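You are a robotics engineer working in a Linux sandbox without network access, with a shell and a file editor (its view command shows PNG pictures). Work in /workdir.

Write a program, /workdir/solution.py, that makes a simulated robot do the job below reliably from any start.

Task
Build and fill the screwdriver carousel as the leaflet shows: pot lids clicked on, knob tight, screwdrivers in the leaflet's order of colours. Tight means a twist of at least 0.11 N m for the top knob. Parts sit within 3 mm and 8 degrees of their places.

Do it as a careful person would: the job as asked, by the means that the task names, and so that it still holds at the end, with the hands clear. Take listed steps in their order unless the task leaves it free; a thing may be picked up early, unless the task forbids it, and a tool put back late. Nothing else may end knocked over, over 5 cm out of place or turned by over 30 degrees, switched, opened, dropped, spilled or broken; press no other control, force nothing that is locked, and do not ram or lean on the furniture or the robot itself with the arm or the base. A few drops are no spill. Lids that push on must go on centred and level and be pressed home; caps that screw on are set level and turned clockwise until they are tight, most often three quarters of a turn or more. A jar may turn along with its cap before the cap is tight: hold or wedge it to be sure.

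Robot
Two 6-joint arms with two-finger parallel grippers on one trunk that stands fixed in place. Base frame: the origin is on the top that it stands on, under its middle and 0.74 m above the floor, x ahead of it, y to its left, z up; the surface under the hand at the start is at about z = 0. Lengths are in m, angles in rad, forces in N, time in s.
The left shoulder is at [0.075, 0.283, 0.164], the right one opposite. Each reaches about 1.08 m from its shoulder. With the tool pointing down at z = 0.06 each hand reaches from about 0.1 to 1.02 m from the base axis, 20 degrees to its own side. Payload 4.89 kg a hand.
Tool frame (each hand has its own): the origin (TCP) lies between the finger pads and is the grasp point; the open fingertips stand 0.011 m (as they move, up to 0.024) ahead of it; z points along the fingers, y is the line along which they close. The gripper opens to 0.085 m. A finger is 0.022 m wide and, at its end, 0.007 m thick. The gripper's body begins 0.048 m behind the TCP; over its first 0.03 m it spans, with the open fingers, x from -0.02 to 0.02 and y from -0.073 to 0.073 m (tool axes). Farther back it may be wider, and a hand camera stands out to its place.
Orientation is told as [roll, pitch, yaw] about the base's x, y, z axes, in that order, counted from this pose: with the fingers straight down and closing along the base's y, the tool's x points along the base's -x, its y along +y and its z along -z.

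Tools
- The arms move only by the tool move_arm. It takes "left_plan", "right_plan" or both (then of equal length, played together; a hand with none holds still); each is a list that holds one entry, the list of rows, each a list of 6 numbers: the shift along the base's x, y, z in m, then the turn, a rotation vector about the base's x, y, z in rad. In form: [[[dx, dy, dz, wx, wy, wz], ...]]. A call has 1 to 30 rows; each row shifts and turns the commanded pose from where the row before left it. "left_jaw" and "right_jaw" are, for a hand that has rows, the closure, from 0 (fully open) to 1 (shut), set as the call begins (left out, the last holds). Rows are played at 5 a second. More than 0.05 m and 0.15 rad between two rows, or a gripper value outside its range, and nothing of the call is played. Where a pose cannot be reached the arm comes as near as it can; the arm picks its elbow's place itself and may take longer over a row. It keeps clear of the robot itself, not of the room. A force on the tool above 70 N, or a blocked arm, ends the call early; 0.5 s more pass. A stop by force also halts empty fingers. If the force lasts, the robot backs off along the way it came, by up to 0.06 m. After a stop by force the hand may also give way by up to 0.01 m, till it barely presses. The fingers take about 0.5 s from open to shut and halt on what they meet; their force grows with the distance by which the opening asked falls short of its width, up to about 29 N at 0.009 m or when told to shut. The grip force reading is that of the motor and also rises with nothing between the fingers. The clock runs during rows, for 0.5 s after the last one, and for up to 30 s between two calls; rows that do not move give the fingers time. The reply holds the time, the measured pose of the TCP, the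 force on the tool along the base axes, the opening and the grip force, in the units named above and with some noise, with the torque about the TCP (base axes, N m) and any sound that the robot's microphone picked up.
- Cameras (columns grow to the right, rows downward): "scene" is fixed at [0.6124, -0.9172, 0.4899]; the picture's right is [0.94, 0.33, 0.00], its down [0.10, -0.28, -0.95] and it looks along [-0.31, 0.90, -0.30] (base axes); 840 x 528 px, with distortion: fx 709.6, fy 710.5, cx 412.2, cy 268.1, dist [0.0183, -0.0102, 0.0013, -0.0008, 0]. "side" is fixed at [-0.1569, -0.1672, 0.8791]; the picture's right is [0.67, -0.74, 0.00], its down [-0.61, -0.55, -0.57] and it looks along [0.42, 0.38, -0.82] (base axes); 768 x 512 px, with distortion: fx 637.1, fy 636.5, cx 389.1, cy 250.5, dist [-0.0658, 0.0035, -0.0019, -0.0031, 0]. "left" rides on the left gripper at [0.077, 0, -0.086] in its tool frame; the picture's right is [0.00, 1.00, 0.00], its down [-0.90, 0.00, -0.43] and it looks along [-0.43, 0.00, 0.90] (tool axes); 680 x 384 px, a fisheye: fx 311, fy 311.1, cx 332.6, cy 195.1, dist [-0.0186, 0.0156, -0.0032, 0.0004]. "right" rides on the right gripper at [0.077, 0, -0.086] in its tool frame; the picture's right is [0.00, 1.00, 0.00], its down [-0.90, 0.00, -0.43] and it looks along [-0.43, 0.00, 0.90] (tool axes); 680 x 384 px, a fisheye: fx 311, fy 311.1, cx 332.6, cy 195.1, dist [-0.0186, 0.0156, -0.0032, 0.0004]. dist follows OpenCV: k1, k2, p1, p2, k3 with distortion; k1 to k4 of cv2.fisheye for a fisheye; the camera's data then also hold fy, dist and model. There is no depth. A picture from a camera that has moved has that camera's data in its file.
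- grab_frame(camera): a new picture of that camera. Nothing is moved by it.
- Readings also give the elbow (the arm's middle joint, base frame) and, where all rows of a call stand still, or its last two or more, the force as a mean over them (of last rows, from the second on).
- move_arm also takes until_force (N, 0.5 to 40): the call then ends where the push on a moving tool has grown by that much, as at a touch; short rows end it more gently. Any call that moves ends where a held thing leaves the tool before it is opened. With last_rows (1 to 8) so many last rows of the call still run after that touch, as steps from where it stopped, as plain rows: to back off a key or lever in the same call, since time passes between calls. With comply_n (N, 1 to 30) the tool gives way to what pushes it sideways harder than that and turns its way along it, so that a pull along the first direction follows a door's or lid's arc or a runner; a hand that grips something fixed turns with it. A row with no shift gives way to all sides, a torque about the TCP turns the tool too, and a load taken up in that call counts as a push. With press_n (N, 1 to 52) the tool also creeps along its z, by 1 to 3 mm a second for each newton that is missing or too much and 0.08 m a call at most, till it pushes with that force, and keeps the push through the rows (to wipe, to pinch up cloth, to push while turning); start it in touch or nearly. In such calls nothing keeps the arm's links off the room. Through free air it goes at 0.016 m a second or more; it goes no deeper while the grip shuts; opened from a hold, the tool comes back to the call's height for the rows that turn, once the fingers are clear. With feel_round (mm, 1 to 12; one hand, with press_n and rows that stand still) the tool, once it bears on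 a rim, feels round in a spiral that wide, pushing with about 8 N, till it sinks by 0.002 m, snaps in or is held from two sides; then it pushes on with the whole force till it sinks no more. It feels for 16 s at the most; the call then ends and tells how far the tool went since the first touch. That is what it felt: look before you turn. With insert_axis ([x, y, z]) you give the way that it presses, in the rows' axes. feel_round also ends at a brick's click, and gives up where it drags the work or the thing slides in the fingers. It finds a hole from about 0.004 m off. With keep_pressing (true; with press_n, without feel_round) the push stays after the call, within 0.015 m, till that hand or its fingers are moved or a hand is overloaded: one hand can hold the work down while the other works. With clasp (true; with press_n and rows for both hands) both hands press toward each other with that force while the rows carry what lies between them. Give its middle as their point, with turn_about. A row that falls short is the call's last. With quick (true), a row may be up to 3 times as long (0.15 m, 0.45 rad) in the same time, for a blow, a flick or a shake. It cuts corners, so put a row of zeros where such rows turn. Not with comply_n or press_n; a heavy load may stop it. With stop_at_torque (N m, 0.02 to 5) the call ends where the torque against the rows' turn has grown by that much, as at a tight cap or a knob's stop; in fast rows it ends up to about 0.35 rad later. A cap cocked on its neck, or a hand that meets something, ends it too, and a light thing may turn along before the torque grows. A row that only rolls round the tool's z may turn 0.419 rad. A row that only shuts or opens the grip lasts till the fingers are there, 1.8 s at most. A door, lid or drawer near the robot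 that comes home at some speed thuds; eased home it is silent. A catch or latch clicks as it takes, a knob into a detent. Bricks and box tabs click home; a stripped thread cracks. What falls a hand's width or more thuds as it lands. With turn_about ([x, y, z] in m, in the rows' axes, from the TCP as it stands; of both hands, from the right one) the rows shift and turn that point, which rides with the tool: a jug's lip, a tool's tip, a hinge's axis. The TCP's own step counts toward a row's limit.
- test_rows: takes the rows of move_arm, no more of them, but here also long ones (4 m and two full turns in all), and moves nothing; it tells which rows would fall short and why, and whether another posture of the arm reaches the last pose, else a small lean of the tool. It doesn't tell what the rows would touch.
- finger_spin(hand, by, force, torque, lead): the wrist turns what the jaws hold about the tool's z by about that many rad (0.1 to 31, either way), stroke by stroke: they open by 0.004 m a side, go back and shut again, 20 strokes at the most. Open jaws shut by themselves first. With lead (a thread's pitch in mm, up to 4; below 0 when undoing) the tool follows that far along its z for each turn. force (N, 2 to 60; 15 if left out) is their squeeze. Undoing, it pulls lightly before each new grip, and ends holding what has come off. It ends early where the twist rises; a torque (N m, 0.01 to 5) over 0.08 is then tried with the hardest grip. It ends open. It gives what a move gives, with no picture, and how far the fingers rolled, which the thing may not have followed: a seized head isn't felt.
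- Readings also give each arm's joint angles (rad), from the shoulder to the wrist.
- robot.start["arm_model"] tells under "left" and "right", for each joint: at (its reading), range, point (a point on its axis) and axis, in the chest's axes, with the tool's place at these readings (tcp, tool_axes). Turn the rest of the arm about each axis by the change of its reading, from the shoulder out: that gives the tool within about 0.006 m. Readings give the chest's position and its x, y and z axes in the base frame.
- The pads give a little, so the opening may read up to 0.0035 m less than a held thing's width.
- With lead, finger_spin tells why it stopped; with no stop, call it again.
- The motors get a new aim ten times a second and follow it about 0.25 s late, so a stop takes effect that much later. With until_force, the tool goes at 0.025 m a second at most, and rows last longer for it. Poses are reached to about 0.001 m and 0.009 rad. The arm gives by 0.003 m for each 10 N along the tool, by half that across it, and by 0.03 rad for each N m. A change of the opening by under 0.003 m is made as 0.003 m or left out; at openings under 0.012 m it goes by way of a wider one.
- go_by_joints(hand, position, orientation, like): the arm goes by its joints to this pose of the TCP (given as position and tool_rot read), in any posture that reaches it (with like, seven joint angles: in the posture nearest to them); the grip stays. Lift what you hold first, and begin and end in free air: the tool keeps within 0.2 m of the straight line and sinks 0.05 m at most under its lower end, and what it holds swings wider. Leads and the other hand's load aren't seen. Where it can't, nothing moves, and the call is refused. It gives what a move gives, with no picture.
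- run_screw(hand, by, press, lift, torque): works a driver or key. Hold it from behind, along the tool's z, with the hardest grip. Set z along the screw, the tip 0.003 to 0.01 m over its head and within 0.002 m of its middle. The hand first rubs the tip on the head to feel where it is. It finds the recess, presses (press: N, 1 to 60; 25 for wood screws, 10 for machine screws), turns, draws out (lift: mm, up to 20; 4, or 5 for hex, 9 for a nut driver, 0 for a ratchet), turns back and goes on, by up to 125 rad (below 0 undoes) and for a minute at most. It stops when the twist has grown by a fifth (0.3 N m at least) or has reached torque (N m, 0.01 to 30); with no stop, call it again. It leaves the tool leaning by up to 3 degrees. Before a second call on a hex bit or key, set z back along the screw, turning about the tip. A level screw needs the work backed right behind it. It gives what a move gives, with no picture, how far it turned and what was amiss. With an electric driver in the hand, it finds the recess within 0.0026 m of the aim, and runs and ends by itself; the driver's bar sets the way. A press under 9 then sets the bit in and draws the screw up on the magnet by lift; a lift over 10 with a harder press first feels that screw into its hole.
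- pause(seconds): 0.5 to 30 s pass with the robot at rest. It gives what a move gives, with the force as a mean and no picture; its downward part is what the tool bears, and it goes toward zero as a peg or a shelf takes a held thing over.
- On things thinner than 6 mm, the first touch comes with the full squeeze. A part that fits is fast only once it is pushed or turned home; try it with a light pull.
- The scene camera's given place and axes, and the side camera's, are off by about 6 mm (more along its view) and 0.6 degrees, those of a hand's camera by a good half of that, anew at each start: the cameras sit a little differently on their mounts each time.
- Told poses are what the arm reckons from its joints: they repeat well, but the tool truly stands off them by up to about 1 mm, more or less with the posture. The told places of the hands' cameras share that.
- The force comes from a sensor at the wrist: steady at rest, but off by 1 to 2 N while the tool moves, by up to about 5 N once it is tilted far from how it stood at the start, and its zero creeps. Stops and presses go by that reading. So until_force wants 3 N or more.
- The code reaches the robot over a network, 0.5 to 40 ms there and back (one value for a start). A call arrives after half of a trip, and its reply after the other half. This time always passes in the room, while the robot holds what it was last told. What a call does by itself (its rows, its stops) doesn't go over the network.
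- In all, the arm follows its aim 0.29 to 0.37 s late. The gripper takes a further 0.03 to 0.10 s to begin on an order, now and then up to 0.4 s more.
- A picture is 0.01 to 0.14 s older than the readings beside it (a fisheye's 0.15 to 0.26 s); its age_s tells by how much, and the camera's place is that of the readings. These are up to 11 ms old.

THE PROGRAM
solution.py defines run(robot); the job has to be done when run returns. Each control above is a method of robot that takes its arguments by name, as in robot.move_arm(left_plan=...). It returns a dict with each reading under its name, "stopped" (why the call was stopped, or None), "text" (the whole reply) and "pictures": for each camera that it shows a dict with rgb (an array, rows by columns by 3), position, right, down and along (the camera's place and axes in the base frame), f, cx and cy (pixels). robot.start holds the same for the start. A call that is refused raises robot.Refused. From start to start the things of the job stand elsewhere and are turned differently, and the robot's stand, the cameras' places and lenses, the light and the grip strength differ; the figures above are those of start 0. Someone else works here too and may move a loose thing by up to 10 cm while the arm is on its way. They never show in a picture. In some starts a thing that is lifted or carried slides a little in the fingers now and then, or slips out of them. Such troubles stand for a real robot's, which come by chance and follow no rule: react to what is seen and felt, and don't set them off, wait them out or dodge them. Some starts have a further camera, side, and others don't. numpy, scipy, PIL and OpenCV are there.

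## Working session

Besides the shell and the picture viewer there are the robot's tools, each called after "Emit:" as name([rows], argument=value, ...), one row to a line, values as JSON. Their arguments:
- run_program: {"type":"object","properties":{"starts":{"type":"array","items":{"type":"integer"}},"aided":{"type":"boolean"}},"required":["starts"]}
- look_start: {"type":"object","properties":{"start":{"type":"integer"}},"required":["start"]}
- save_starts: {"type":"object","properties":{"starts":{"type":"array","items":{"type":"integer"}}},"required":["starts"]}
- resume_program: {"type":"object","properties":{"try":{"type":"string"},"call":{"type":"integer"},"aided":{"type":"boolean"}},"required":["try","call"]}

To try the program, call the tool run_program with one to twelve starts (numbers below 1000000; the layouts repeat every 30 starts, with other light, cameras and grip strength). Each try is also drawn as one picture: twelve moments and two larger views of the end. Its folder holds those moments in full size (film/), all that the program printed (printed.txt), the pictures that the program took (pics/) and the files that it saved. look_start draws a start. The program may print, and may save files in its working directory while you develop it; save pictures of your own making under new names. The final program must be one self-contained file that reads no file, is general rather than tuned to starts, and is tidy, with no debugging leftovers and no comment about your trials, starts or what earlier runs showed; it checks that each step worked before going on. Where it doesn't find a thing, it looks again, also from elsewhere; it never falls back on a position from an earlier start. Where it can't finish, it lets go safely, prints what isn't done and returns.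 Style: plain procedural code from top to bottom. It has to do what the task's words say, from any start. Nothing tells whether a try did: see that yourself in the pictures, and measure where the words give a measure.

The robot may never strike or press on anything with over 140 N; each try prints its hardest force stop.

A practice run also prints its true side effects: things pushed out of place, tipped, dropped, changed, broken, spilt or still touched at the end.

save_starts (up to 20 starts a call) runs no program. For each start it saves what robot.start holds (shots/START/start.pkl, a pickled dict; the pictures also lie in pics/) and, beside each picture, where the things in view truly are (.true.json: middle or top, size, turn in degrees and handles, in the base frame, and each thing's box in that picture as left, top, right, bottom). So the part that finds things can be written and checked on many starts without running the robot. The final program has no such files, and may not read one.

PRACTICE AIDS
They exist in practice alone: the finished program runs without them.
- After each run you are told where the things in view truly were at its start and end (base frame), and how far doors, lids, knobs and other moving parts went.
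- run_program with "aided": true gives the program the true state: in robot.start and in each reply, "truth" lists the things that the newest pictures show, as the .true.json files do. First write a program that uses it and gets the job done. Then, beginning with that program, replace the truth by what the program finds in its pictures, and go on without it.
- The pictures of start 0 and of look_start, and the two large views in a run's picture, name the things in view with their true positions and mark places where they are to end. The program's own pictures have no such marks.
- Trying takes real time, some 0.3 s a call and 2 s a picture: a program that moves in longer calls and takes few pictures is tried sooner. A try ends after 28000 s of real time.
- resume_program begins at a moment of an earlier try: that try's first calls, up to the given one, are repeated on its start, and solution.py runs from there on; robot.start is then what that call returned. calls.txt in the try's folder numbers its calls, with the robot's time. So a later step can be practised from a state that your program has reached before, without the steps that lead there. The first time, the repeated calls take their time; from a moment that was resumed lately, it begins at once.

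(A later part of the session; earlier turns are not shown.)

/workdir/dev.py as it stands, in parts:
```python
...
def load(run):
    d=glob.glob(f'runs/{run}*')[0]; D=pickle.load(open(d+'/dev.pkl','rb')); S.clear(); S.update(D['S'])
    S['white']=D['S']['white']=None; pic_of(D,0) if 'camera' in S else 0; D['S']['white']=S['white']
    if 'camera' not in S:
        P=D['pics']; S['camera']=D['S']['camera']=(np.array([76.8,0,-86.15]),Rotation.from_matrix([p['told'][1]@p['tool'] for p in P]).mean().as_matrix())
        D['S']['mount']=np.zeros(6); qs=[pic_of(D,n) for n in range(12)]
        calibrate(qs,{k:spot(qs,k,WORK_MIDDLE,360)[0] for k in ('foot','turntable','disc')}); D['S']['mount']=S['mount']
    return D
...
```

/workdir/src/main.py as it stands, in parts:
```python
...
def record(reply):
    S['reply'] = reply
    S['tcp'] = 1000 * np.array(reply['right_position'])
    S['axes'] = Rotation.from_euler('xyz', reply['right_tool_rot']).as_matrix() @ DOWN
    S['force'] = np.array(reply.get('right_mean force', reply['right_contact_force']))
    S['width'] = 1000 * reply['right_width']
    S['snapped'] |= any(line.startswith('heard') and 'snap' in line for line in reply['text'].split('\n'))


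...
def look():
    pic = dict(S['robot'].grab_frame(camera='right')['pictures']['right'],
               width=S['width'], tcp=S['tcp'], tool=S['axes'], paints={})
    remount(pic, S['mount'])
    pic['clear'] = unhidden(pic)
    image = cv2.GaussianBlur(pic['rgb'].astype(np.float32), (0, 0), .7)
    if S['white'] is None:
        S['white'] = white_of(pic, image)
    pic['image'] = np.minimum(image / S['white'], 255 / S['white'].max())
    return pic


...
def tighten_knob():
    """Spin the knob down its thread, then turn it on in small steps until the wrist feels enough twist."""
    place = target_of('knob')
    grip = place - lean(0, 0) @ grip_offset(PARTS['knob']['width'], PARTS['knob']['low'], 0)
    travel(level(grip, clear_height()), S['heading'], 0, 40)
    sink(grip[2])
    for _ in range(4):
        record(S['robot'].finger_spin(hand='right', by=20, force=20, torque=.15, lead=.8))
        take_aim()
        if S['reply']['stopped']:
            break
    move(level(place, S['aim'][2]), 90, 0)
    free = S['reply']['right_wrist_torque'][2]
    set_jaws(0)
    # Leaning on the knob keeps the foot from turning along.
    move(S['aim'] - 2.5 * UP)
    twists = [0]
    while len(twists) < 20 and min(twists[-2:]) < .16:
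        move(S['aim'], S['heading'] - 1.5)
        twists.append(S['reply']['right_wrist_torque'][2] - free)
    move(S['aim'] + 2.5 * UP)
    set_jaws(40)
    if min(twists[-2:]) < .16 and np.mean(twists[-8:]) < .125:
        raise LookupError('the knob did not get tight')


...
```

Emit:
run_program(starts=[60019,60320,60623,60925,61226,61528,61829])

```text
start 60019: the program ran to its end; ended at 1143 s after 551 calls; force stops 0; side effects: none; picture: runs/031_start60019/film.png
truly, at the start (base frame, m): carousel foot middle [0.282, 0.117, 0.066], turned -93.0 degrees; thrust bearing middle [0.132, 0.118, 0.005], turned 106.0 degrees; lower turntable middle [0.443, 0.108, 0.013], turned -91.0 degrees; screw pot middle [0.207, -0.02, 0.012], turned 167.0 degrees; screw pot middle [0.134, 0.063, 0.012], turned -68.0 degrees; screw pot middle [0.076, 0.039, 0.012], turned -30.0 degrees; column middle [0.068, 0.102, 0.025], turned 126.0 degrees; holder disc middle [0.449, 0.378, 0.01], turned 76.0 degrees; red screwdriver middle [0.269, 0.34, 0.06], turned -89.0 degrees; orange screwdriver middle [0.225, 0.297, 0.06], turned -89.0 degrees; yellow screwdriver middle [0.27, 0.256, 0.06], turned -89.0 degrees; green screwdriver middle [0.224, 0.381, 0.06], turned -89.0 degrees; teal screwdriver middle [0.268, 0.382, 0.06], turned -89.0 degrees; blue screwdriver middle [0.225, 0.339, 0.06], turned -89.0 degrees; purple screwdriver middle [0.269, 0.298, 0.06], turned -89.0 degrees; pink screwdriver middle [0.226, 0.255, 0.06], turned -89.0 degrees
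truly, at the end (base frame, m): carousel foot middle [0.282, 0.117, 0.066], turned -93.0 degrees; thrust bearing middle [0.282, 0.117, 0.017], turned 44.0 degrees; lower turntable middle [0.282, 0.117, 0.034], turned -78.0 degrees; screw pot middle [0.296, 0.158, 0.037], turned 25.0 degrees; screw pot middle [0.311, 0.084, 0.037], turned 43.0 degrees; screw pot middle [0.24, 0.108, 0.037], turned 150.0 degrees; column middle [0.282, 0.117, 0.072], turned 9.0 degrees; holder disc middle [0.281, 0.117, 0.106], turned 74.0 degrees; red screwdriver middle [0.269, 0.074, 0.12], turned -46.0 degrees; orange screwdriver middle [0.242, 0.095, 0.12], turned -90.0 degrees; yellow screwdriver middle [0.238, 0.129, 0.12], turned -130.0 degrees; green screwdriver middle [0.259, 0.156, 0.12], turned 145.0 degrees; teal screwdriver middle [0.294, 0.16, 0.12], turned -174.0 degrees; blue screwdriver middle [0.32, 0.139, 0.12], turned 99.0 degrees; purple screwdriver middle [0.325, 0.104, 0.12], turned 49.0 degrees; pink screwdriver middle [0.303, 0.078, 0.12], turned 4.0 degrees
The carousel is built and filled.

start 60320: the program ran to its end; ended at 1231 s after 577 calls; force stops 0; side effects: none; picture: runs/031_start60320/film.png
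truly, at the start (base frame, m): carousel foot middle [0.28, 0.115, 0.066], turned -90.0 degrees; thrust bearing middle [0.194, 0.428, 0.005], turned -57.0 degrees; lower turntable middle [0.443, 0.06, 0.013], turned -90.0 degrees; screw pot middle [0.088, -0.007, 0.012], turned 113.0 degrees; screw pot middle [0.34, -0.016, 0.012], turned -14.0 degrees; screw pot middle [0.153, -0.086, 0.012], turned -9.0 degrees; column middle [0.516, 0.16, 0.025], turned 159.0 degrees; holder disc middle [0.446, 0.283, 0.01], turned -77.0 degrees; red screwdriver middle [0.261, 0.316, 0.06], turned -90.0 degrees; orange screwdriver middle [0.217, 0.274, 0.06], turned -90.0 degrees; yellow screwdriver middle [0.261, 0.232, 0.06], turned -90.0 degrees; green screwdriver middle [0.217, 0.358, 0.06], turned -90.0 degrees; teal screwdriver middle [0.261, 0.358, 0.06], turned -90.0 degrees; blue screwdriver middle [0.217, 0.316, 0.06], turned -90.0 degrees; purple screwdriver middle [0.261, 0.274, 0.06], turned -90.0 degrees; pink screwdriver middle [0.217, 0.232, 0.06], turned -90.0 degrees
truly, at the end (base frame, m): carousel foot middle [0.28, 0.115, 0.066], turned -90.0 degrees; thrust bearing middle [0.28, 0.115, 0.017], turned 169.0 degrees; lower turntable middle [0.28, 0.115, 0.034], turned -67.0 degrees; screw pot middle [0.24, 0.098, 0.037], turned -35.0 degrees; screw pot middle [0.314, 0.089, 0.037], turned 113.0 degrees; screw pot middle [0.285, 0.159, 0.037], turned -135.0 degrees; column middle [0.28, 0.115, 0.072], turned 164.0 degrees; holder disc middle [0.28, 0.115, 0.106], turned -77.0 degrees; red screwdriver middle [0.29, 0.071, 0.12], turned -18.0 degrees; orange screwdriver middle [0.256, 0.077, 0.12], turned -63.0 degrees; yellow screwdriver middle [0.236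, 0.105, 0.12], turned -103.0 degrees; green screwdriver middle [0.242, 0.138, 0.12], turned 172.0 degrees; teal screwdriver middle [0.27, 0.159, 0.12], turned -145.0 degrees; blue screwdriver middle [0.304, 0.153, 0.12], turned 118.0 degrees; purple screwdriver middle [0.324, 0.125, 0.12], turned 102.0 degrees; pink screwdriver middle [0.318, 0.091, 0.12], turned 27.0 degrees
The carousel is built and filled.

start 60623: the program ran to its end; ended at 1179 s after 567 calls; force stops 0; side effects: none; picture: runs/031_start60623/film.png
truly, at the start (base frame, m): carousel foot middle [0.224, 0.115, 0.066], turned 88.0 degrees; thrust bearing middle [0.428, 0.239, 0.005], turned -153.0 degrees; lower turntable middle [0.452, 0.056, 0.013], turned -92.0 degrees; screw pot middle [0.397, 0.174, 0.012], turned 59.0 degrees; screw pot middle [0.338, 0.051, 0.012], turned -172.0 degrees; screw pot middle [0.2, -0.057, 0.012], turned -132.0 degrees; column middle [0.565, -0.101, 0.025], turned 92.0 degrees; holder disc middle [0.412, 0.427, 0.01], turned 112.0 degrees; red screwdriver middle [0.293, 0.324, 0.06], turned -103.0 degrees; orange screwdriver middle [0.24, 0.293, 0.06], turned -103.0 degrees; yellow screwdriver middle [0.273, 0.242, 0.06], turned -103.0 degrees; green screwdriver middle [0.259, 0.375, 0.06], turned -103.0 degrees; teal screwdriver middle [0.302, 0.365, 0.06], turned -103.0 degrees; blue screwdriver middle [0.25, 0.334, 0.06], turned -103.0 degrees; purple screwdriver middle [0.283, 0.283, 0.06], turned -103.0 degrees; pink screwdriver middle [0.23, 0.253, 0.06], turned -103.0 degrees
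truly, at the end (base frame, m): carousel foot middle [0.224, 0.115, 0.066], turned 79.0 degrees; thrust bearing middle [0.224, 0.115, 0.017], turned -152.0 degrees; lower turntable middle [0.224, 0.115, 0.034], turned -76.0 degrees; screw pot middle [0.255, 0.084, 0.037], turned 166.0 degrees; screw pot middle [0.235, 0.157, 0.037], turned 58.0 degrees; screw pot middle [0.182, 0.104, 0.037], turned 163.0 degrees; column middle [0.224, 0.115, 0.072], turned 143.0 degrees; holder disc middle [0.224, 0.114, 0.106], turned 75.0 degrees; red screwdriver middle [0.212, 0.071, 0.12], turned -56.0 degrees; orange screwdriver middle [0.185, 0.092, 0.12], turned -100.0 degrees; yellow screwdriver middle [0.18, 0.126, 0.12], turned -141.0 degrees; green screwdriver middle [0.201, 0.153, 0.12], turned 138.0 degrees; teal screwdriver middle [0.235, 0.158, 0.12], turned 176.0 degrees; blue screwdriver middle [0.262, 0.137, 0.12], turned 90.0 degrees; purple screwdriver middle [0.267, 0.103, 0.12], turned 38.0 degrees; pink screwdriver middle [0.246, 0.076, 0.12], turned -13.0 degrees
The carousel is built and filled.

start 60925: the program ran to its end; ended at 1191 s after 563 calls; force stops 0; side effects: none; picture: runs/031_start60925/film.png
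truly, at the start (base frame, m): carousel foot middle [0.277, 0.119, 0.066], turned -96.0 degrees; thrust bearing middle [0.266, -0.028, 0.005], turned 145.0 degrees; lower turntable middle [0.445, 0.043, 0.013], turned -91.0 degrees; screw pot middle [0.083, 0.086, 0.012], turned -130.0 degrees; screw pot middle [0.311, 0.234, 0.012], turned 136.0 degrees; screw pot middle [0.091, -0.006, 0.012], turned 127.0 degrees; column middle [0.324, -0.057, 0.025], turned 104.0 degrees; holder disc middle [0.381, 0.338, 0.01], turned -101.0 degrees; red screwdriver middle [0.232, 0.354, 0.06], turned -91.0 degrees; orange screwdriver middle [0.187, 0.313, 0.06], turned -91.0 degrees; yellow screwdriver middle [0.231, 0.27, 0.06], turned -91.0 degrees; green screwdriver middle [0.189, 0.397, 0.06], turned -91.0 degrees; teal screwdriver middle [0.233, 0.396, 0.06], turned -91.0 degrees; blue screwdriver middle [0.188, 0.355, 0.06], turned -91.0 degrees; purple screwdriver middle [0.231, 0.312, 0.06], turned -91.0 degrees; pink screwdriver middle [0.187, 0.271, 0.06], turned -91.0 degrees
truly, at the end (base frame, m): carousel foot middle [0.22, 0.133, 0.066], turned -98.0 degrees; thrust bearing middle [0.22, 0.132, 0.017], turned -161.0 degrees; lower turntable middle [0.22, 0.133, 0.034], turned -81.0 degrees; screw pot middle [0.236, 0.173, 0.037], turned -101.0 degrees; screw pot middle [0.247, 0.098, 0.037], turned -127.0 degrees; screw pot middle [0.177, 0.125, 0.037], turned -36.0 degrees; column middle [0.22, 0.133, 0.072], turned 125.0 degrees; holder disc middle [0.219, 0.132, 0.106], turned -99.0 degrees; red screwdriver middle [0.212, 0.088, 0.12], turned -45.0 degrees; orange screwdriver middle [0.183, 0.106, 0.12], turned -85.0 degrees; yellow screwdriver middle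 [0.175, 0.14, 0.12], turned -119.0 degrees; green screwdriver middle [0.193, 0.168, 0.12], turned 100.0 degrees; teal screwdriver middle [0.227, 0.177, 0.12], turned 19.0 degrees; blue screwdriver middle [0.255, 0.159, 0.12], turned 69.0 degrees; purple screwdriver middle [0.264, 0.125, 0.12], turned 56.0 degrees; pink screwdriver middle [0.245, 0.096, 0.12], turned 12.0 degrees
The carousel is built and filled.

start 61226: the program ran to its end; ended at 1191 s after 560 calls; force stops 0; side effects: none; picture: runs/031_start61226/film.png
truly, at the start (base frame, m): carousel foot middle [0.278, 0.102, 0.066], turned -87.0 degrees; thrust bearing middle [0.215, 0.438, 0.005], turned 47.0 degrees; lower turntable middle [0.451, 0.058, 0.013], turned -93.0 degrees; screw pot middle [0.157, -0.097, 0.012], turned -124.0 degrees; screw pot middle [0.389, 0.26, 0.012], turned 11.0 degrees; screw pot middle [0.092, 0.015, 0.012], turned 104.0 degrees; column middle [0.078, 0.075, 0.025], turned 119.0 degrees; holder disc middle [0.432, 0.394, 0.01], turned 65.0 degrees; red screwdriver middle [0.314, 0.316, 0.06], turned -85.0 degrees; orange screwdriver middle [0.273, 0.27, 0.06], turned -85.0 degrees; yellow screwdriver middle [0.321, 0.232, 0.06], turned -85.0 degrees; green screwdriver middle [0.266, 0.354, 0.06], turned -85.0 degrees; teal screwdriver middle [0.31, 0.357, 0.06], turned -85.0 degrees; blue screwdriver middle [0.27, 0.312, 0.06], turned -85.0 degrees; purple screwdriver middle [0.317, 0.274, 0.06], turned -85.0 degrees; pink screwdriver middle [0.277, 0.228, 0.06], turned -85.0 degrees
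truly, at the end (base frame, m): carousel foot middle [0.278, 0.102, 0.066], turned -87.0 degrees; thrust bearing middle [0.278, 0.103, 0.017], turned -57.0 degrees; lower turntable middle [0.278, 0.102, 0.034], turned -79.0 degrees; screw pot middle [0.236, 0.094, 0.037], turned 158.0 degrees; screw pot middle [0.293, 0.143, 0.037], turned 124.0 degrees; screw pot middle [0.307, 0.069, 0.037], turned 111.0 degrees; column middle [0.278, 0.102, 0.072], turned -4.0 degrees; holder disc middle [0.278, 0.102, 0.106], turned 68.0 degrees; red screwdriver middle [0.296, 0.061, 0.12], turned 7.0 degrees; orange screwdriver middle [0.261, 0.06, 0.12], turned -44.0 degrees; yellow screwdriver middle [0.237, 0.084, 0.12], turned -78.0 degrees; green screwdriver middle [0.236, 0.119, 0.12], turned -174.0 degrees; teal screwdriver middle [0.26, 0.143, 0.12], turned 64.0 degrees; blue screwdriver middle [0.295, 0.143, 0.12], turned 139.0 degrees; purple screwdriver middle [0.319, 0.12, 0.12], turned 116.0 degrees; pink screwdriver middle [0.32, 0.085, 0.12], turned 53.0 degrees
The carousel is built and filled.

start 61528: the program ran to its end; ended at 1255 s after 634 calls; force stops 0; side effects: none; picture: runs/031_start61528/film.png
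truly, at the start (base frame, m): carousel foot middle [0.263, 0.095, 0.066], turned -90.0 degrees; thrust bearing middle [0.336, 0.239, 0.005], turned 82.0 degrees; lower turntable middle [0.421, 0.073, 0.013], turned -90.0 degrees; screw pot middle [0.242, -0.044, 0.012], turned -98.0 degrees; screw pot middle [0.306, -0.063, 0.012], turned -94.0 degrees; screw pot middle [0.321, -0.006, 0.012], turned -6.0 degrees; column middle [0.493, -0.055, 0.025], turned 125.0 degrees; holder disc middle [0.417, 0.365, 0.01], turned 141.0 degrees; red screwdriver middle [0.27, 0.316, 0.06], turned -90.0 degrees; orange screwdriver middle [0.226, 0.274, 0.06], turned -90.0 degrees; yellow screwdriver middle [0.27, 0.232, 0.06], turned -90.0 degrees; green screwdriver middle [0.226, 0.358, 0.06], turned -90.0 degrees; teal screwdriver middle [0.27, 0.358, 0.06], turned -90.0 degrees; blue screwdriver middle [0.226, 0.316, 0.06], turned -90.0 degrees; purple screwdriver middle [0.27, 0.274, 0.06], turned -90.0 degrees; pink screwdriver middle [0.226, 0.232, 0.06], turned -90.0 degrees
truly, at the end (base frame, m): carousel foot middle [0.263, 0.095, 0.066], turned -91.0 degrees; thrust bearing middle [0.262, 0.095, 0.017], turned -13.0 degrees; lower turntable middle [0.263, 0.095, 0.034], turned -76.0 degrees; screw pot middle [0.293, 0.063, 0.037], turned 17.0 degrees; screw pot middle [0.221, 0.084, 0.037], turned -175.0 degrees; screw pot middle [0.275, 0.137, 0.037], turned -129.0 degrees; column middle [0.263, 0.095, 0.072], turned 173.0 degrees; holder disc middle [0.263, 0.094, 0.106], turned 148.0 degrees; red screwdriver middle [0.272, 0.051, 0.12], turned -17.0 degrees; orange screwdriver middle [0.238, 0.057, 0.12], turned -62.0 degrees; yellow screwdriver middle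 [0.219, 0.085, 0.12], turned -103.0 degrees; green screwdriver middle [0.224, 0.118, 0.12], turned 172.0 degrees; teal screwdriver middle [0.252, 0.138, 0.12], turned 55.0 degrees; blue screwdriver middle [0.287, 0.133, 0.12], turned 115.0 degrees; purple screwdriver middle [0.307, 0.104, 0.12], turned -43.0 degrees; pink screwdriver middle [0.3, 0.07, 0.12], turned 32.0 degrees
The carousel is built and filled.

start 61829: the program ran to its end; ended at 1235 s after 589 calls; force stops 0; side effects: none; picture: runs/031_start61829/film.png
truly, at the start (base frame, m): carousel foot middle [0.28, 0.115, 0.066], turned -90.0 degrees; thrust bearing middle [0.429, 0.187, 0.005], turned 178.0 degrees; lower turntable middle [0.446, 0.068, 0.013], turned -96.0 degrees; screw pot middle [0.102, 0.159, 0.012], turned 177.0 degrees; screw pot middle [0.14, 0.273, 0.012], turned -106.0 degrees; screw pot middle [0.332, 0.004, 0.012], turned 23.0 degrees; column middle [0.207, 0.013, 0.025], turned -178.0 degrees; holder disc middle [0.362, 0.335, 0.01], turned -89.0 degrees; red screwdriver middle [0.262, 0.352, 0.06], turned -84.0 degrees; orange screwdriver middle [0.222, 0.306, 0.06], turned -84.0 degrees; yellow screwdriver middle [0.27, 0.268, 0.06], turned -84.0 degrees; green screwdriver middle [0.214, 0.389, 0.06], turned -84.0 degrees; teal screwdriver middle [0.258, 0.394, 0.06], turned -84.0 degrees; blue screwdriver middle [0.218, 0.348, 0.06], turned -84.0 degrees; purple screwdriver middle [0.266, 0.31, 0.06], turned -84.0 degrees; pink screwdriver middle [0.226, 0.264, 0.06], turned -84.0 degrees
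truly, at the end (base frame, m): carousel foot middle [0.28, 0.115, 0.066], turned -90.0 degrees; thrust bearing middle [0.28, 0.115, 0.017], turned -178.0 degrees; lower turntable middle [0.28, 0.115, 0.034], turned -78.0 degrees; screw pot middle [0.238, 0.105, 0.037], turned 54.0 degrees; screw pot middle [0.293, 0.156, 0.037], turned 95.0 degrees; screw pot middle [0.309, 0.082, 0.037], turned 143.0 degrees; column middle [0.28, 0.115, 0.072], turned 170.0 degrees; holder disc middle [0.28, 0.114, 0.106], turned -87.0 degrees; red screwdriver middle [0.282, 0.07, 0.12], turned -22.0 degrees; orange screwdriver middle [0.25, 0.081, 0.12], turned -63.0 degrees; yellow screwdriver middle [0.235, 0.112, 0.12], turned -107.0 degrees; green screwdriver middle [0.246, 0.144, 0.12], turned 171.0 degrees; teal screwdriver middle [0.277, 0.159, 0.12], turned -149.0 degrees; blue screwdriver middle [0.309, 0.148, 0.12], turned 107.0 degrees; purple screwdriver middle [0.324, 0.117, 0.12], turned -46.0 degrees; pink screwdriver middle [0.313, 0.084, 0.12], turned 31.0 degrees
The carousel is built and filled.
```

```bash
cd /workdir && md5sum solution.py src/main.py runs/031_start61829/solution.py && python3 - <<'E'
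import glob, cv2, numpy as np, json, os
runs=sorted(glob.glob('runs/030_start*'))+sorted(glob.glob('runs/031_start*'))
tiles=[]
for r in runs:
    L=[l.split() for l in open(r+'/calls.txt')]
    k=max(i for i,l in enumerate(L) if l[-1]=='finger_spin')
    n=next(i for i in range(k,len(L)) if L[i][-1]=='grab_frame')
    J=sorted(glob.glob(r+'/pics/*_right.json'))
    hi=[int(os.path.basename(j)[:3]) for j in J if int(os.path.basename(j)[:3])>45 and abs(json.load(open(j))['position'][2]-.36)<.004]
    print(r,'pics',len(J),'moves after spin',n-k-1,'search pics',hi)
    a=cv2.resize(cv2.imread(J[-1][:-4]+'png')[:260,170:510],(250,191))
    f=cv2.imread(sorted(glob.glob(r+'/film/11_*'))[0]); h,w=f.shape[:2]
    b=cv2.resize(f[int(h*.35):int(h*.9),int(w*.33):int(w*.68)],(191,191))
    t=np.hstack([b,a]); cv2.putText(t,r.split('start')[1],(4,16),0,.6,(0,0,255),2); tiles.append(t)
cv2.imwrite('v/end2.png',np.vstack([np.hstack(tiles[i:i+3]) for i in range(0,15,3)]))
P=sorted(glob.glob('runs/031_start60925/pics/*_right.png'))
T=[]
for p in P[9:29]:
    t=cv2.resize(cv2.imread(p)[:,60:620],(270,185)); d=json.load(open(p[:-3]+'json'))
    cv2.putText(t,'c%s %s'%(os.path.basename(p)[:3],np.round(1000*np.array(d['position'])).astype(int)),(4,16),0,.45,(0,0,255),1); T.append(t)
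cv2.imwrite('v/ev2.png',np.vstack([np.hstack(T[i:i+5]) for i in range(0,20,5)]))
E
```

```text
b25da60fcfd678139d53547939114ecd  solution.py
b25da60fcfd678139d53547939114ecd  src/main.py
b25da60fcfd678139d53547939114ecd  runs/031_start61829/solution.py
runs/030_start30000 pics 104 moves after spin 10 search pics []
runs/030_start30303 pics 103 moves after spin 9 search pics []
runs/030_start30605 pics 101 moves after spin 10 search pics []
runs/030_start30906 pics 112 moves after spin 17 search pics [121, 123, 125, 187, 189, 191]
runs/030_start31208 pics 101 moves after spin 11 search pics [604]
runs/030_start31511 pics 106 moves after spin 10 search pics [412, 414, 416]
runs/030_start31814 pics 107 moves after spin 13 search pics [83, 85, 87]
runs/030_start32117 pics 107 moves after spin 10 search pics [84, 86, 88]
runs/031_start60019 pics 101 moves after spin 10 search pics []
runs/031_start60320 pics 106 moves after spin 12 search pics [82, 84, 86]
runs/031_start60623 pics 104 moves after spin 11 search pics [344, 346, 348]
runs/031_start60925 pics 100 moves after spin 13 search pics []
runs/031_start61226 pics 102 moves after spin 10 search pics []
runs/031_start61528 pics 102 moves after spin 12 search pics []
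runs/031_start61829 pics 110 moves after spin 10 search pics [305, 307, 309, 570]
```

View /workdir/v/end2.png

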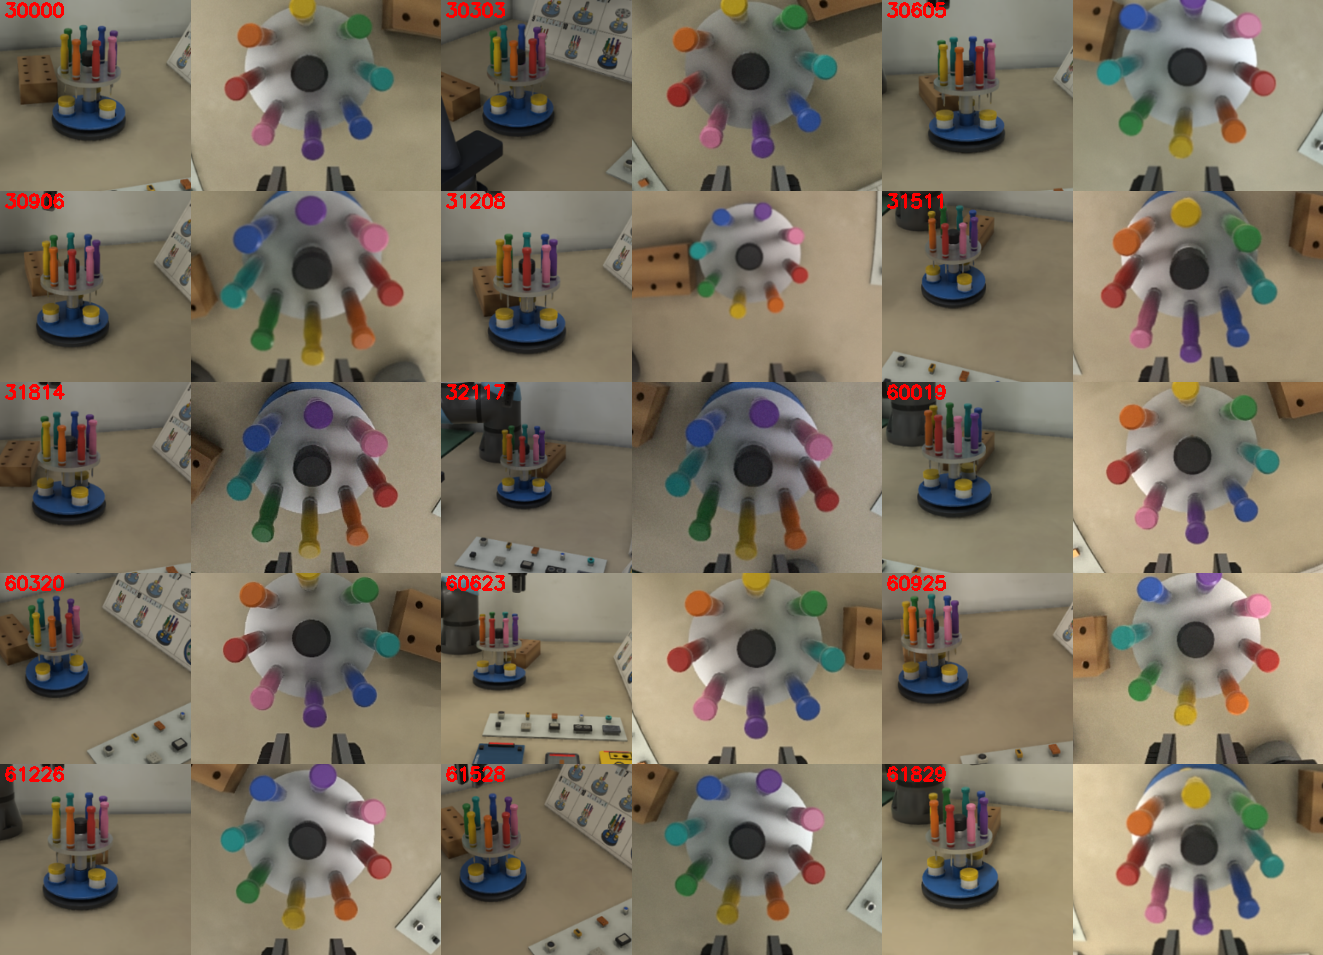

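View /workdir/v/ev2.png

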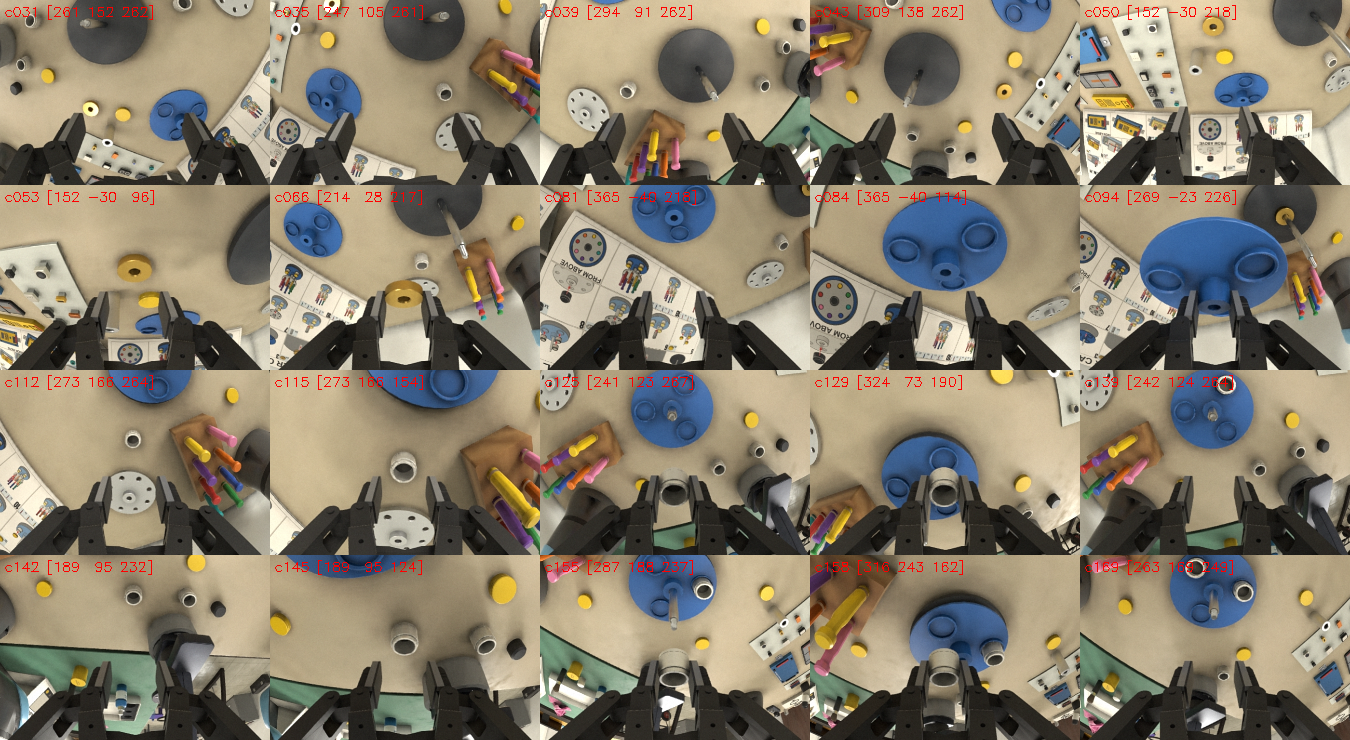

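```bash
cd /workdir && python3 - <<'E'
import glob, cv2, numpy as np, json, os, pickle
runs=sorted(glob.glob('runs/02[89]_start*'))+sorted(glob.glob('runs/03[01]_start*'))
ev=[]
for r in runs:
    J=sorted(glob.glob(r+'/pics/*_right.json'))[1:]
    N=[int(os.path.basename(j)[:3]) for j in J]; P=[1000*np.array(json.load(open(j))['position']) for j in J]
    T={int(l.split()[0]):float(l.split()[1]) for l in open(r+'/calls.txt')}
    pair=lambda i: i+1<len(P) and np.hypot(*(P[i]-P[i+1])[:2])<3 and P[i][2]-P[i+1][2]>15
    pairs=[i for i in range(12,len(P)) if pair(i)]
    out=[]
    for i in pairs:
        k=i+2
        srch=all(abs(P[m][2]-360)<4 for m in range(k,min(k+3,len(P))))
        if srch: out.append('search@%d'%N[i+1]); ev.append((r,'s',i+1))
        elif pair(k) or pair(k+1) and P[k+1][2]-P[k+2][2]>15 and np.hypot(*(P[k]-P[i])[:2])<25:
            out.append('again@%d(%s)'%(N[i+1],' '.join('%.1f'%(T[c]-T[c-1]) for c in range(N[i+1]+1,N[k])))); ev.append((r,'a',i+1))
    print(r[9:],len(pairs),*out)
pickle.dump(ev,open('v/ev.pkl','wb'))
rows=[]
for r,k,i in ev:
    if k=='a' or '/03' in r:
        J=sorted(glob.glob(r+'/pics/*_right.png'))[1:]; T=[]
        for j in (i-1,i,i+(2 if k=='a' else 5)):
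            t=cv2.resize(cv2.imread(J[j])[:,60:620],(224,154)); cv2.putText(t,'%s %s c%s'%(r.split('start')[1],k,os.path.basename(J[j])[:3]),(4,14),0,.5,(0,0,255),2); T.append(t)
        rows.append(np.hstack(T))
if len(rows)%2: rows.append(0*rows[0])
cv2.imwrite('v/ev3.png',np.vstack([np.hstack(rows[i:i+2]) for i in range(0,len(rows),2)]))
E
```

```text
start220 21 search@103 again@408(1.2 1.3 1.2 1.5 1.8)
start223 21 search@78 search@96
start226 20 again@346(2.1 1.3 1.3 1.5 1.5 1.3)
start228 19
start231 20 again@53(1.5 3.2 2.5 1.6 3.7 1.2 0.1 1.3)
start232 21 again@305(2.1 0.0 1.4 0.0 1.4 1.8) search@314
start234 19
start237 20 search@52
start10827 20 search@51
start3001 19
start4142 20 search@162
start5254 20 search@51
start6367 20 search@169Traceback (most recent call last):
  File "<stdin>", line 16, in <module>
  File "<stdin>", line 16, in <genexpr>
KeyError: 576
```

View /workdir/v/ev3.png

```text
The path /workdir/v/ev3.png does not exist. Please provide a valid path.
```

```bash
cd /workdir && python3 - <<'E'
import glob, cv2, numpy as np, json, os, pickle
runs=sorted(glob.glob('runs/02[89]_start*'))+sorted(glob.glob('runs/03[01]_start*'))
ev=[]
for r in runs:
    J=sorted(glob.glob(r+'/pics/*_right.json'))[1:]
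    L=[l.split() for l in open(r+'/calls.txt')]
    N=[int(l[0]) for l in L if l[-1]=='grab_frame']; T={int(l[0]):float(l[1]) for l in L}
    assert len(N)==len(J),(r,len(N),len(J))
    P=[1000*np.array(json.load(open(j))['position']) for j in J]
    pair=lambda i: i+1<len(P) and np.hypot(*(P[i]-P[i+1])[:2])<3 and P[i][2]-P[i+1][2]>15
    pairs=[i for i in range(12,len(P)) if pair(i)]
    out=[]
    for i in pairs:
        k=i+2
        if k+2<len(P) and all(abs(P[m][2]-360)<4 for m in range(k,k+3)):
            out.append('search@%d'%N[i+1]); ev.append((r,'s',i+1,N))
        elif pair(k) or (pair(k+1) and np.hypot(*(P[k]-P[i])[:2])<25):
            out.append('again@%d(%s)'%(N[i+1],' '.join('%.1f'%(T[c]-T[c-1]) for c in range(N[i+1]+1,N[k])))); ev.append((r,'a',i+1,N))
    print(r[9:],len(pairs),*out)
rows=[]
for r,k,i,N in ev:
    if k=='a' or '/03' in r:
        J=sorted(glob.glob(r+'/pics/*_right.png'))[1:]; T=[]
        for j in (i-1,i,i+(2 if k=='a' else 5)):
            t=cv2.resize(cv2.imread(J[j])[:,60:620],(224,154)); cv2.putText(t,'%s %s c%d'%(r.split('start')[1],k,N[j]),(4,14),0,.5,(0,0,255),2); T.append(t)
        rows.append(np.hstack(T))
if len(rows)%2: rows.append(0*rows[0])
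cv2.imwrite('v/ev3.png',np.vstack([np.hstack(rows[i:i+2]) for i in range(0,len(rows),2)]))
E
```

```text
start220 21 search@81 again@359(1.3 3.0 1.5 1.4 1.3)
start223 21 search@60 search@75
start226 20 again@302(1.4 2.2 1.5 2.4 1.4 1.2)
start228 19
start231 20 again@40(1.3 1.1 2.9 2.6 2.9 2.8)
start232 21 again@263(1.3 2.8 1.5 1.8 1.8 1.3) search@272
start234 19
start237 20 search@39
start10827 20 search@39
start3001 19
start4142 20 search@133
start5254 20 search@39
start6367 20 search@138
start7479 21 search@195 again@520(1.3 3.0 1.4 1.4 1.7 1.2)
start8592 19
start9705 19
start30000 20 again@39(1.3 2.3 1.4 3.3 2.8 2.4 1.5 1.8 6.3 1.3 1.3 1.4 3.3 2.3 1.6 2.3)
start30303 20
start30605 20 again@59(1.3 2.6 1.5 1.4 2.4 1.2)
start30906 21 again@82(1.2 2.7 1.4 2.4 1.3 1.2) search@91
start31208 19
start31511 21 again@39(2.3 1.4 3.2 2.9 2.4 1.6 1.3 6.3 1.2 1.2 1.4 3.2 1.8 1.6 1.8) search@359
start31814 20 search@59
start32117 20 search@60
start60019 19
start60320 21 again@39(1.3 2.2 2.2 3.3 3.0 2.9 1.7 1.4 6.3 1.3 1.3 1.5 3.3 1.9 1.9 1.9) search@58
start60623 20 search@295
start60925 19
start61226 20 again@39(1.3 1.1 2.9 2.9 3.1 2.8)
start61528 20
start61829 22 search@257 again@307(1.3 2.8 1.5 1.3 2.2 1.3)
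```

View /workdir/v/ev3.png

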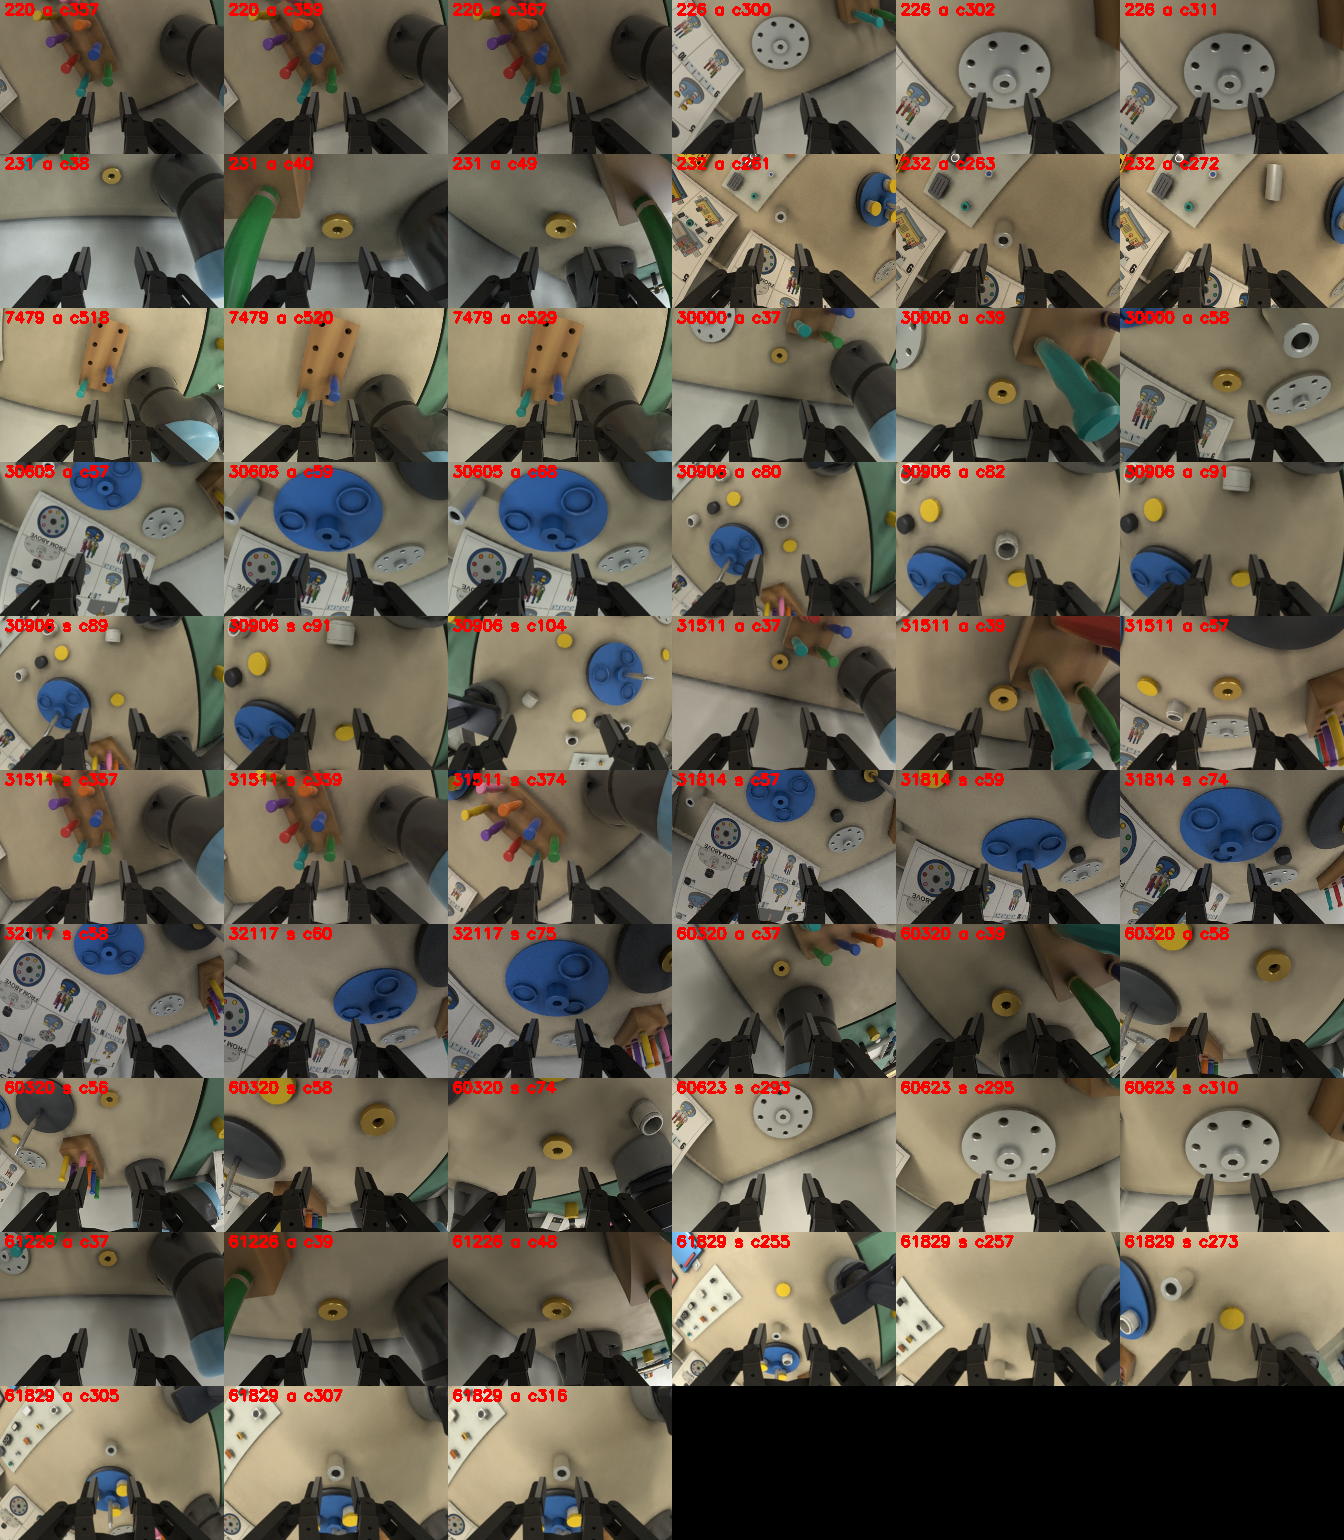

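```bash
cd /workdir && cp solution.py src/final_b25da60f.py && cat > solution.py <<'E'
def run(robot):
    print('\n'.join(l[:260] for l in robot.start['text'].split('\n') if not l.startswith(('left', 'chest')))[:1100])
E
sed -n 38,46p runs/028_start231/calls.txt; sed -n 359,366p runs/028_start220/calls.txt
```

```text
38 81.4 s grab_frame
39 87.5 s move_arm
40 87.5 s grab_frame
41 88.8 s move_arm
42 89.9 s move_arm
43 92.8 s move_arm
44 95.4 s move_arm
45 98.3 s move_arm
46 101.1 s move_arm
359 820.0 s grab_frame
360 821.3 s move_arm
361 824.3 s move_arm
362 825.8 s move_arm
363 827.2 s move_arm
364 828.5 s move_arm
365 828.5 s grab_frame
366 830.4 s move_arm
```

Emit:
resume_program(try="028_start231", call=42)

```text
start 231: the program ran to its end; ended at 90 s after 0 calls; force stops 0; side effects: none; picture: runs/032_start231/film.png
truly, at the start (base frame, m): carousel foot middle [0.28, 0.115, 0.066], turned -90.0 degrees; thrust bearing middle [0.214, 0.432, 0.005], turned -139.0 degrees; lower turntable middle [0.458, 0.065, 0.013], turned -92.0 degrees; screw pot middle [0.269, -0.027, 0.012], turned 49.0 degrees; screw pot middle [0.204, -0.064, 0.012], turned -100.0 degrees; screw pot middle [0.421, -0.048, 0.012], turned 135.0 degrees; column middle [0.463, 0.169, 0.025], turned -136.0 degrees; holder disc middle [0.412, 0.289, 0.01], turned 6.0 degrees; red screwdriver middle [0.294, 0.313, 0.06], turned -93.0 degrees; orange screwdriver middle [0.248, 0.273, 0.06], turned -93.0 degrees; yellow screwdriver middle [0.289, 0.229, 0.06], turned -93.0 degrees; green screwdriver middle [0.252, 0.357, 0.06], turned -93.0 degrees; teal screwdriver middle [0.296, 0.355, 0.06], turned -93.0 degrees; blue screwdriver middle [0.25, 0.315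, 0.06], turned -93.0 degrees; purple screwdriver middle [0.292, 0.271, 0.06], turned -93.0 degrees; pink screwdriver middle [0.245, 0.231, 0.06], turned -93.0 degrees
truly, at the end (base frame, m): carousel foot middle [0.28, 0.115, 0.066], turned -90.0 degrees; thrust bearing middle [0.214, 0.432, 0.005], turned -139.0 degrees; lower turntable middle [0.458, 0.065, 0.013], turned -92.0 degrees; screw pot middle [0.269, -0.027, 0.012], turned 49.0 degrees; screw pot middle [0.204, -0.064, 0.012], turned -100.0 degrees; screw pot middle [0.421, -0.048, 0.012], turned 135.0 degrees; column middle [0.463, 0.169, 0.025], turned -136.0 degrees; holder disc middle [0.412, 0.289, 0.01], turned 6.0 degrees; red screwdriver middle [0.294, 0.313, 0.06], turned -93.0 degrees; orange screwdriver middle [0.248, 0.273, 0.06], turned -93.0 degrees; yellow screwdriver middle [0.289, 0.229, 0.06], turned -93.0 degrees; green screwdriver middle [0.252, 0.357, 0.06], turned -93.0 degrees; teal screwdriver middle [0.296, 0.355, 0.06], turned -93.0 degrees; blue screwdriver middle [0.25, 0.315, 0.06], turned -93.0 degrees; purple screwdriver middle [0.292, 0.271, 0.06], turned -93.0 degrees; pink screwdriver middle [0.245, 0.231, 0.06], turned -93.0 degrees
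t: 89.9
right_position: [0.2139, 0.426, 0.0506]
right_tool_rot: [0.0, -0.489, 1.567]
right_contact_force: [0.3, -0.3, -0.6]
right_wrist_torque: [0.07, 0.11, 0.01]
right_width: 0.0452
right_grip_force: 0.0
right_joint angles: [1.183, 0.862, 0.0, 1.307, 2.628, 1.395, -0.342]
right_elbow: [0.175, -0.1189, 0.441]
right hand out of reach, approached as far as the arm can: row 2 (row 2: the arm would meet the robot's body; short by 0.004 m and 0.0 rad)
right joints allow a turn about the tool's z of: [0.0, 0.0]
```

Emit:
resume_program(try="028_start220", call=363)

```text
start 220: the program ran to its end; ended at 827 s after 0 calls; force stops 0; side effects: none; picture: runs/033_start220/film.png
truly, at the start (base frame, m): carousel foot middle [0.269, 0.127, 0.066], turned -88.0 degrees; thrust bearing middle [0.058, 0.288, 0.005], turned 21.0 degrees; lower turntable middle [0.455, 0.078, 0.013], turned -99.0 degrees; screw pot middle [0.158, 0.212, 0.012], turned -169.0 degrees; screw pot middle [0.153, 0.08, 0.012], turned -142.0 degrees; screw pot middle [0.236, -0.02, 0.012], turned 35.0 degrees; column middle [0.499, -0.064, 0.025], turned -90.0 degrees; holder disc middle [0.427, 0.357, 0.01], turned -61.0 degrees; red screwdriver middle [0.294, 0.334, 0.06], turned -91.0 degrees; orange screwdriver middle [0.249, 0.293, 0.06], turned -91.0 degrees; yellow screwdriver middle [0.293, 0.25, 0.06], turned -91.0 degrees; green screwdriver middle [0.25, 0.377, 0.06], turned -91.0 degrees; teal screwdriver middle [0.294, 0.376, 0.06], turned -91.0 degrees; blue screwdriver middle [0.25, 0.335, 0.06], turned -91.0 degrees; purple screwdriver middle [0.293, 0.292, 0.06], turned -91.0 degrees; pink screwdriver middle [0.249, 0.251, 0.06], turned -91.0 degrees
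truly, at the end (base frame, m): carousel foot middle [0.269, 0.127, 0.066], turned -88.0 degrees; thrust bearing middle [0.269, 0.127, 0.017], turned -23.0 degrees; lower turntable middle [0.269, 0.127, 0.034], turned -83.0 degrees; screw pot middle [0.286, 0.167, 0.037], turned 31.0 degrees; screw pot middle [0.226, 0.121, 0.037], turned 142.0 degrees; screw pot middle [0.295, 0.092, 0.037], turned -179.0 degrees; column middle [0.269, 0.127, 0.072], turned -92.0 degrees; holder disc middle [0.269, 0.127, 0.106], turned -57.0 degrees; red screwdriver middle [0.294, 0.334, 0.06], turned -91.0 degrees; orange screwdriver middle [0.249, 0.293, 0.06], turned -91.0 degrees; yellow screwdriver middle [0.293, 0.25, 0.06], turned -91.0 degrees; green screwdriver middle [0.251, 0.377, 0.06], turned -89.0 degrees; teal screwdriver middle [0.294, 0.376, 0.06], turned -91.0 degrees; blue screwdriver middle [0.25, 0.335, 0.06], turned -91.0 degrees; purple screwdriver middle [0.293, 0.292, 0.06], turned -91.0 degrees; pink screwdriver middle [0.249, 0.251, 0.06], turned -91.0 degrees
t: 827.2
right_position: [0.25, 0.3765, 0.1794]
right_tool_rot: [0.0, -0.005, 1.127]
right_contact_force: [-0.6, 0.2, -0.1]
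right_wrist_torque: [-0.03, -0.08, -0.02]
right_width: 0.0
right_grip_force: 29.4
right_joint angles: [1.173, 0.836, 0.0, 0.805, 1.646, 1.571, 0.044]
right_elbow: [0.1758, -0.1261, 0.4491]
right joints allow a turn about the tool's z of: [2.967, -2.967]
stopped in row 5 (right hand): the held thing left the tool; the commanded pose is now the measured one
```

```bash
cd /workdir && cp src/final_b25da60f.py solution.py && md5sum solution.py
```

```text
b25da60fcfd678139d53547939114ecd  solution.py
```

```bash
cd /workdir && python3 - <<'E'
import glob, cv2, numpy as np, json, os
rows=[]
for r in ('runs/030_start30303','runs/031_start61528'):
    J=sorted(glob.glob(r+'/pics/*_right.json'))[1:]
    L=[l.split() for l in open(r+'/calls.txt')]
    N=[int(l[0]) for l in L if l[-1]=='grab_frame']
    P=[1000*np.array(json.load(open(j))['position']) for j in J]
    pair=lambda i: i+1<len(P) and np.hypot(*(P[i]-P[i+1])[:2])<3 and P[i][2]-P[i+1][2]>15
    pairs=[i for i in range(12,len(P)) if pair(i)]
    print(r,[(N[i+1],int(P[i+1][2])) for i in pairs])
    T=[]
    for i in pairs:
        t=cv2.resize(cv2.imread(J[i+1][:-4]+'png')[40:300,190:480],(130,117)); cv2.putText(t,'c%d'%N[i+1],(4,14),0,.5,(0,0,255),2); T.append(t)
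    rows+=[np.hstack(T[:10]),np.hstack(T[10:20])]
cv2.imwrite('v/ev4.png',np.vstack(rows))
E
```

```text
runs/030_start30303 [(40, 95), (63, 113), (92, 154), (118, 153), (143, 154), (168, 140), (193, 139), (231, 139), (264, 127), (296, 178), (322, 149), (348, 149), (380, 245), (407, 245), (432, 244), (456, 245), (481, 244), (507, 245), (531, 245), (557, 245)]
runs/031_start61528 [(39, 95), (65, 112), (100, 152), (126, 153), (151, 152), (176, 138), (212, 137), (250, 136), (285, 177), (305, 134), (327, 147), (362, 243), (389, 242), (414, 243), (440, 243), (465, 243), (490, 242), (514, 244), (539, 242), (612, 243)]
```

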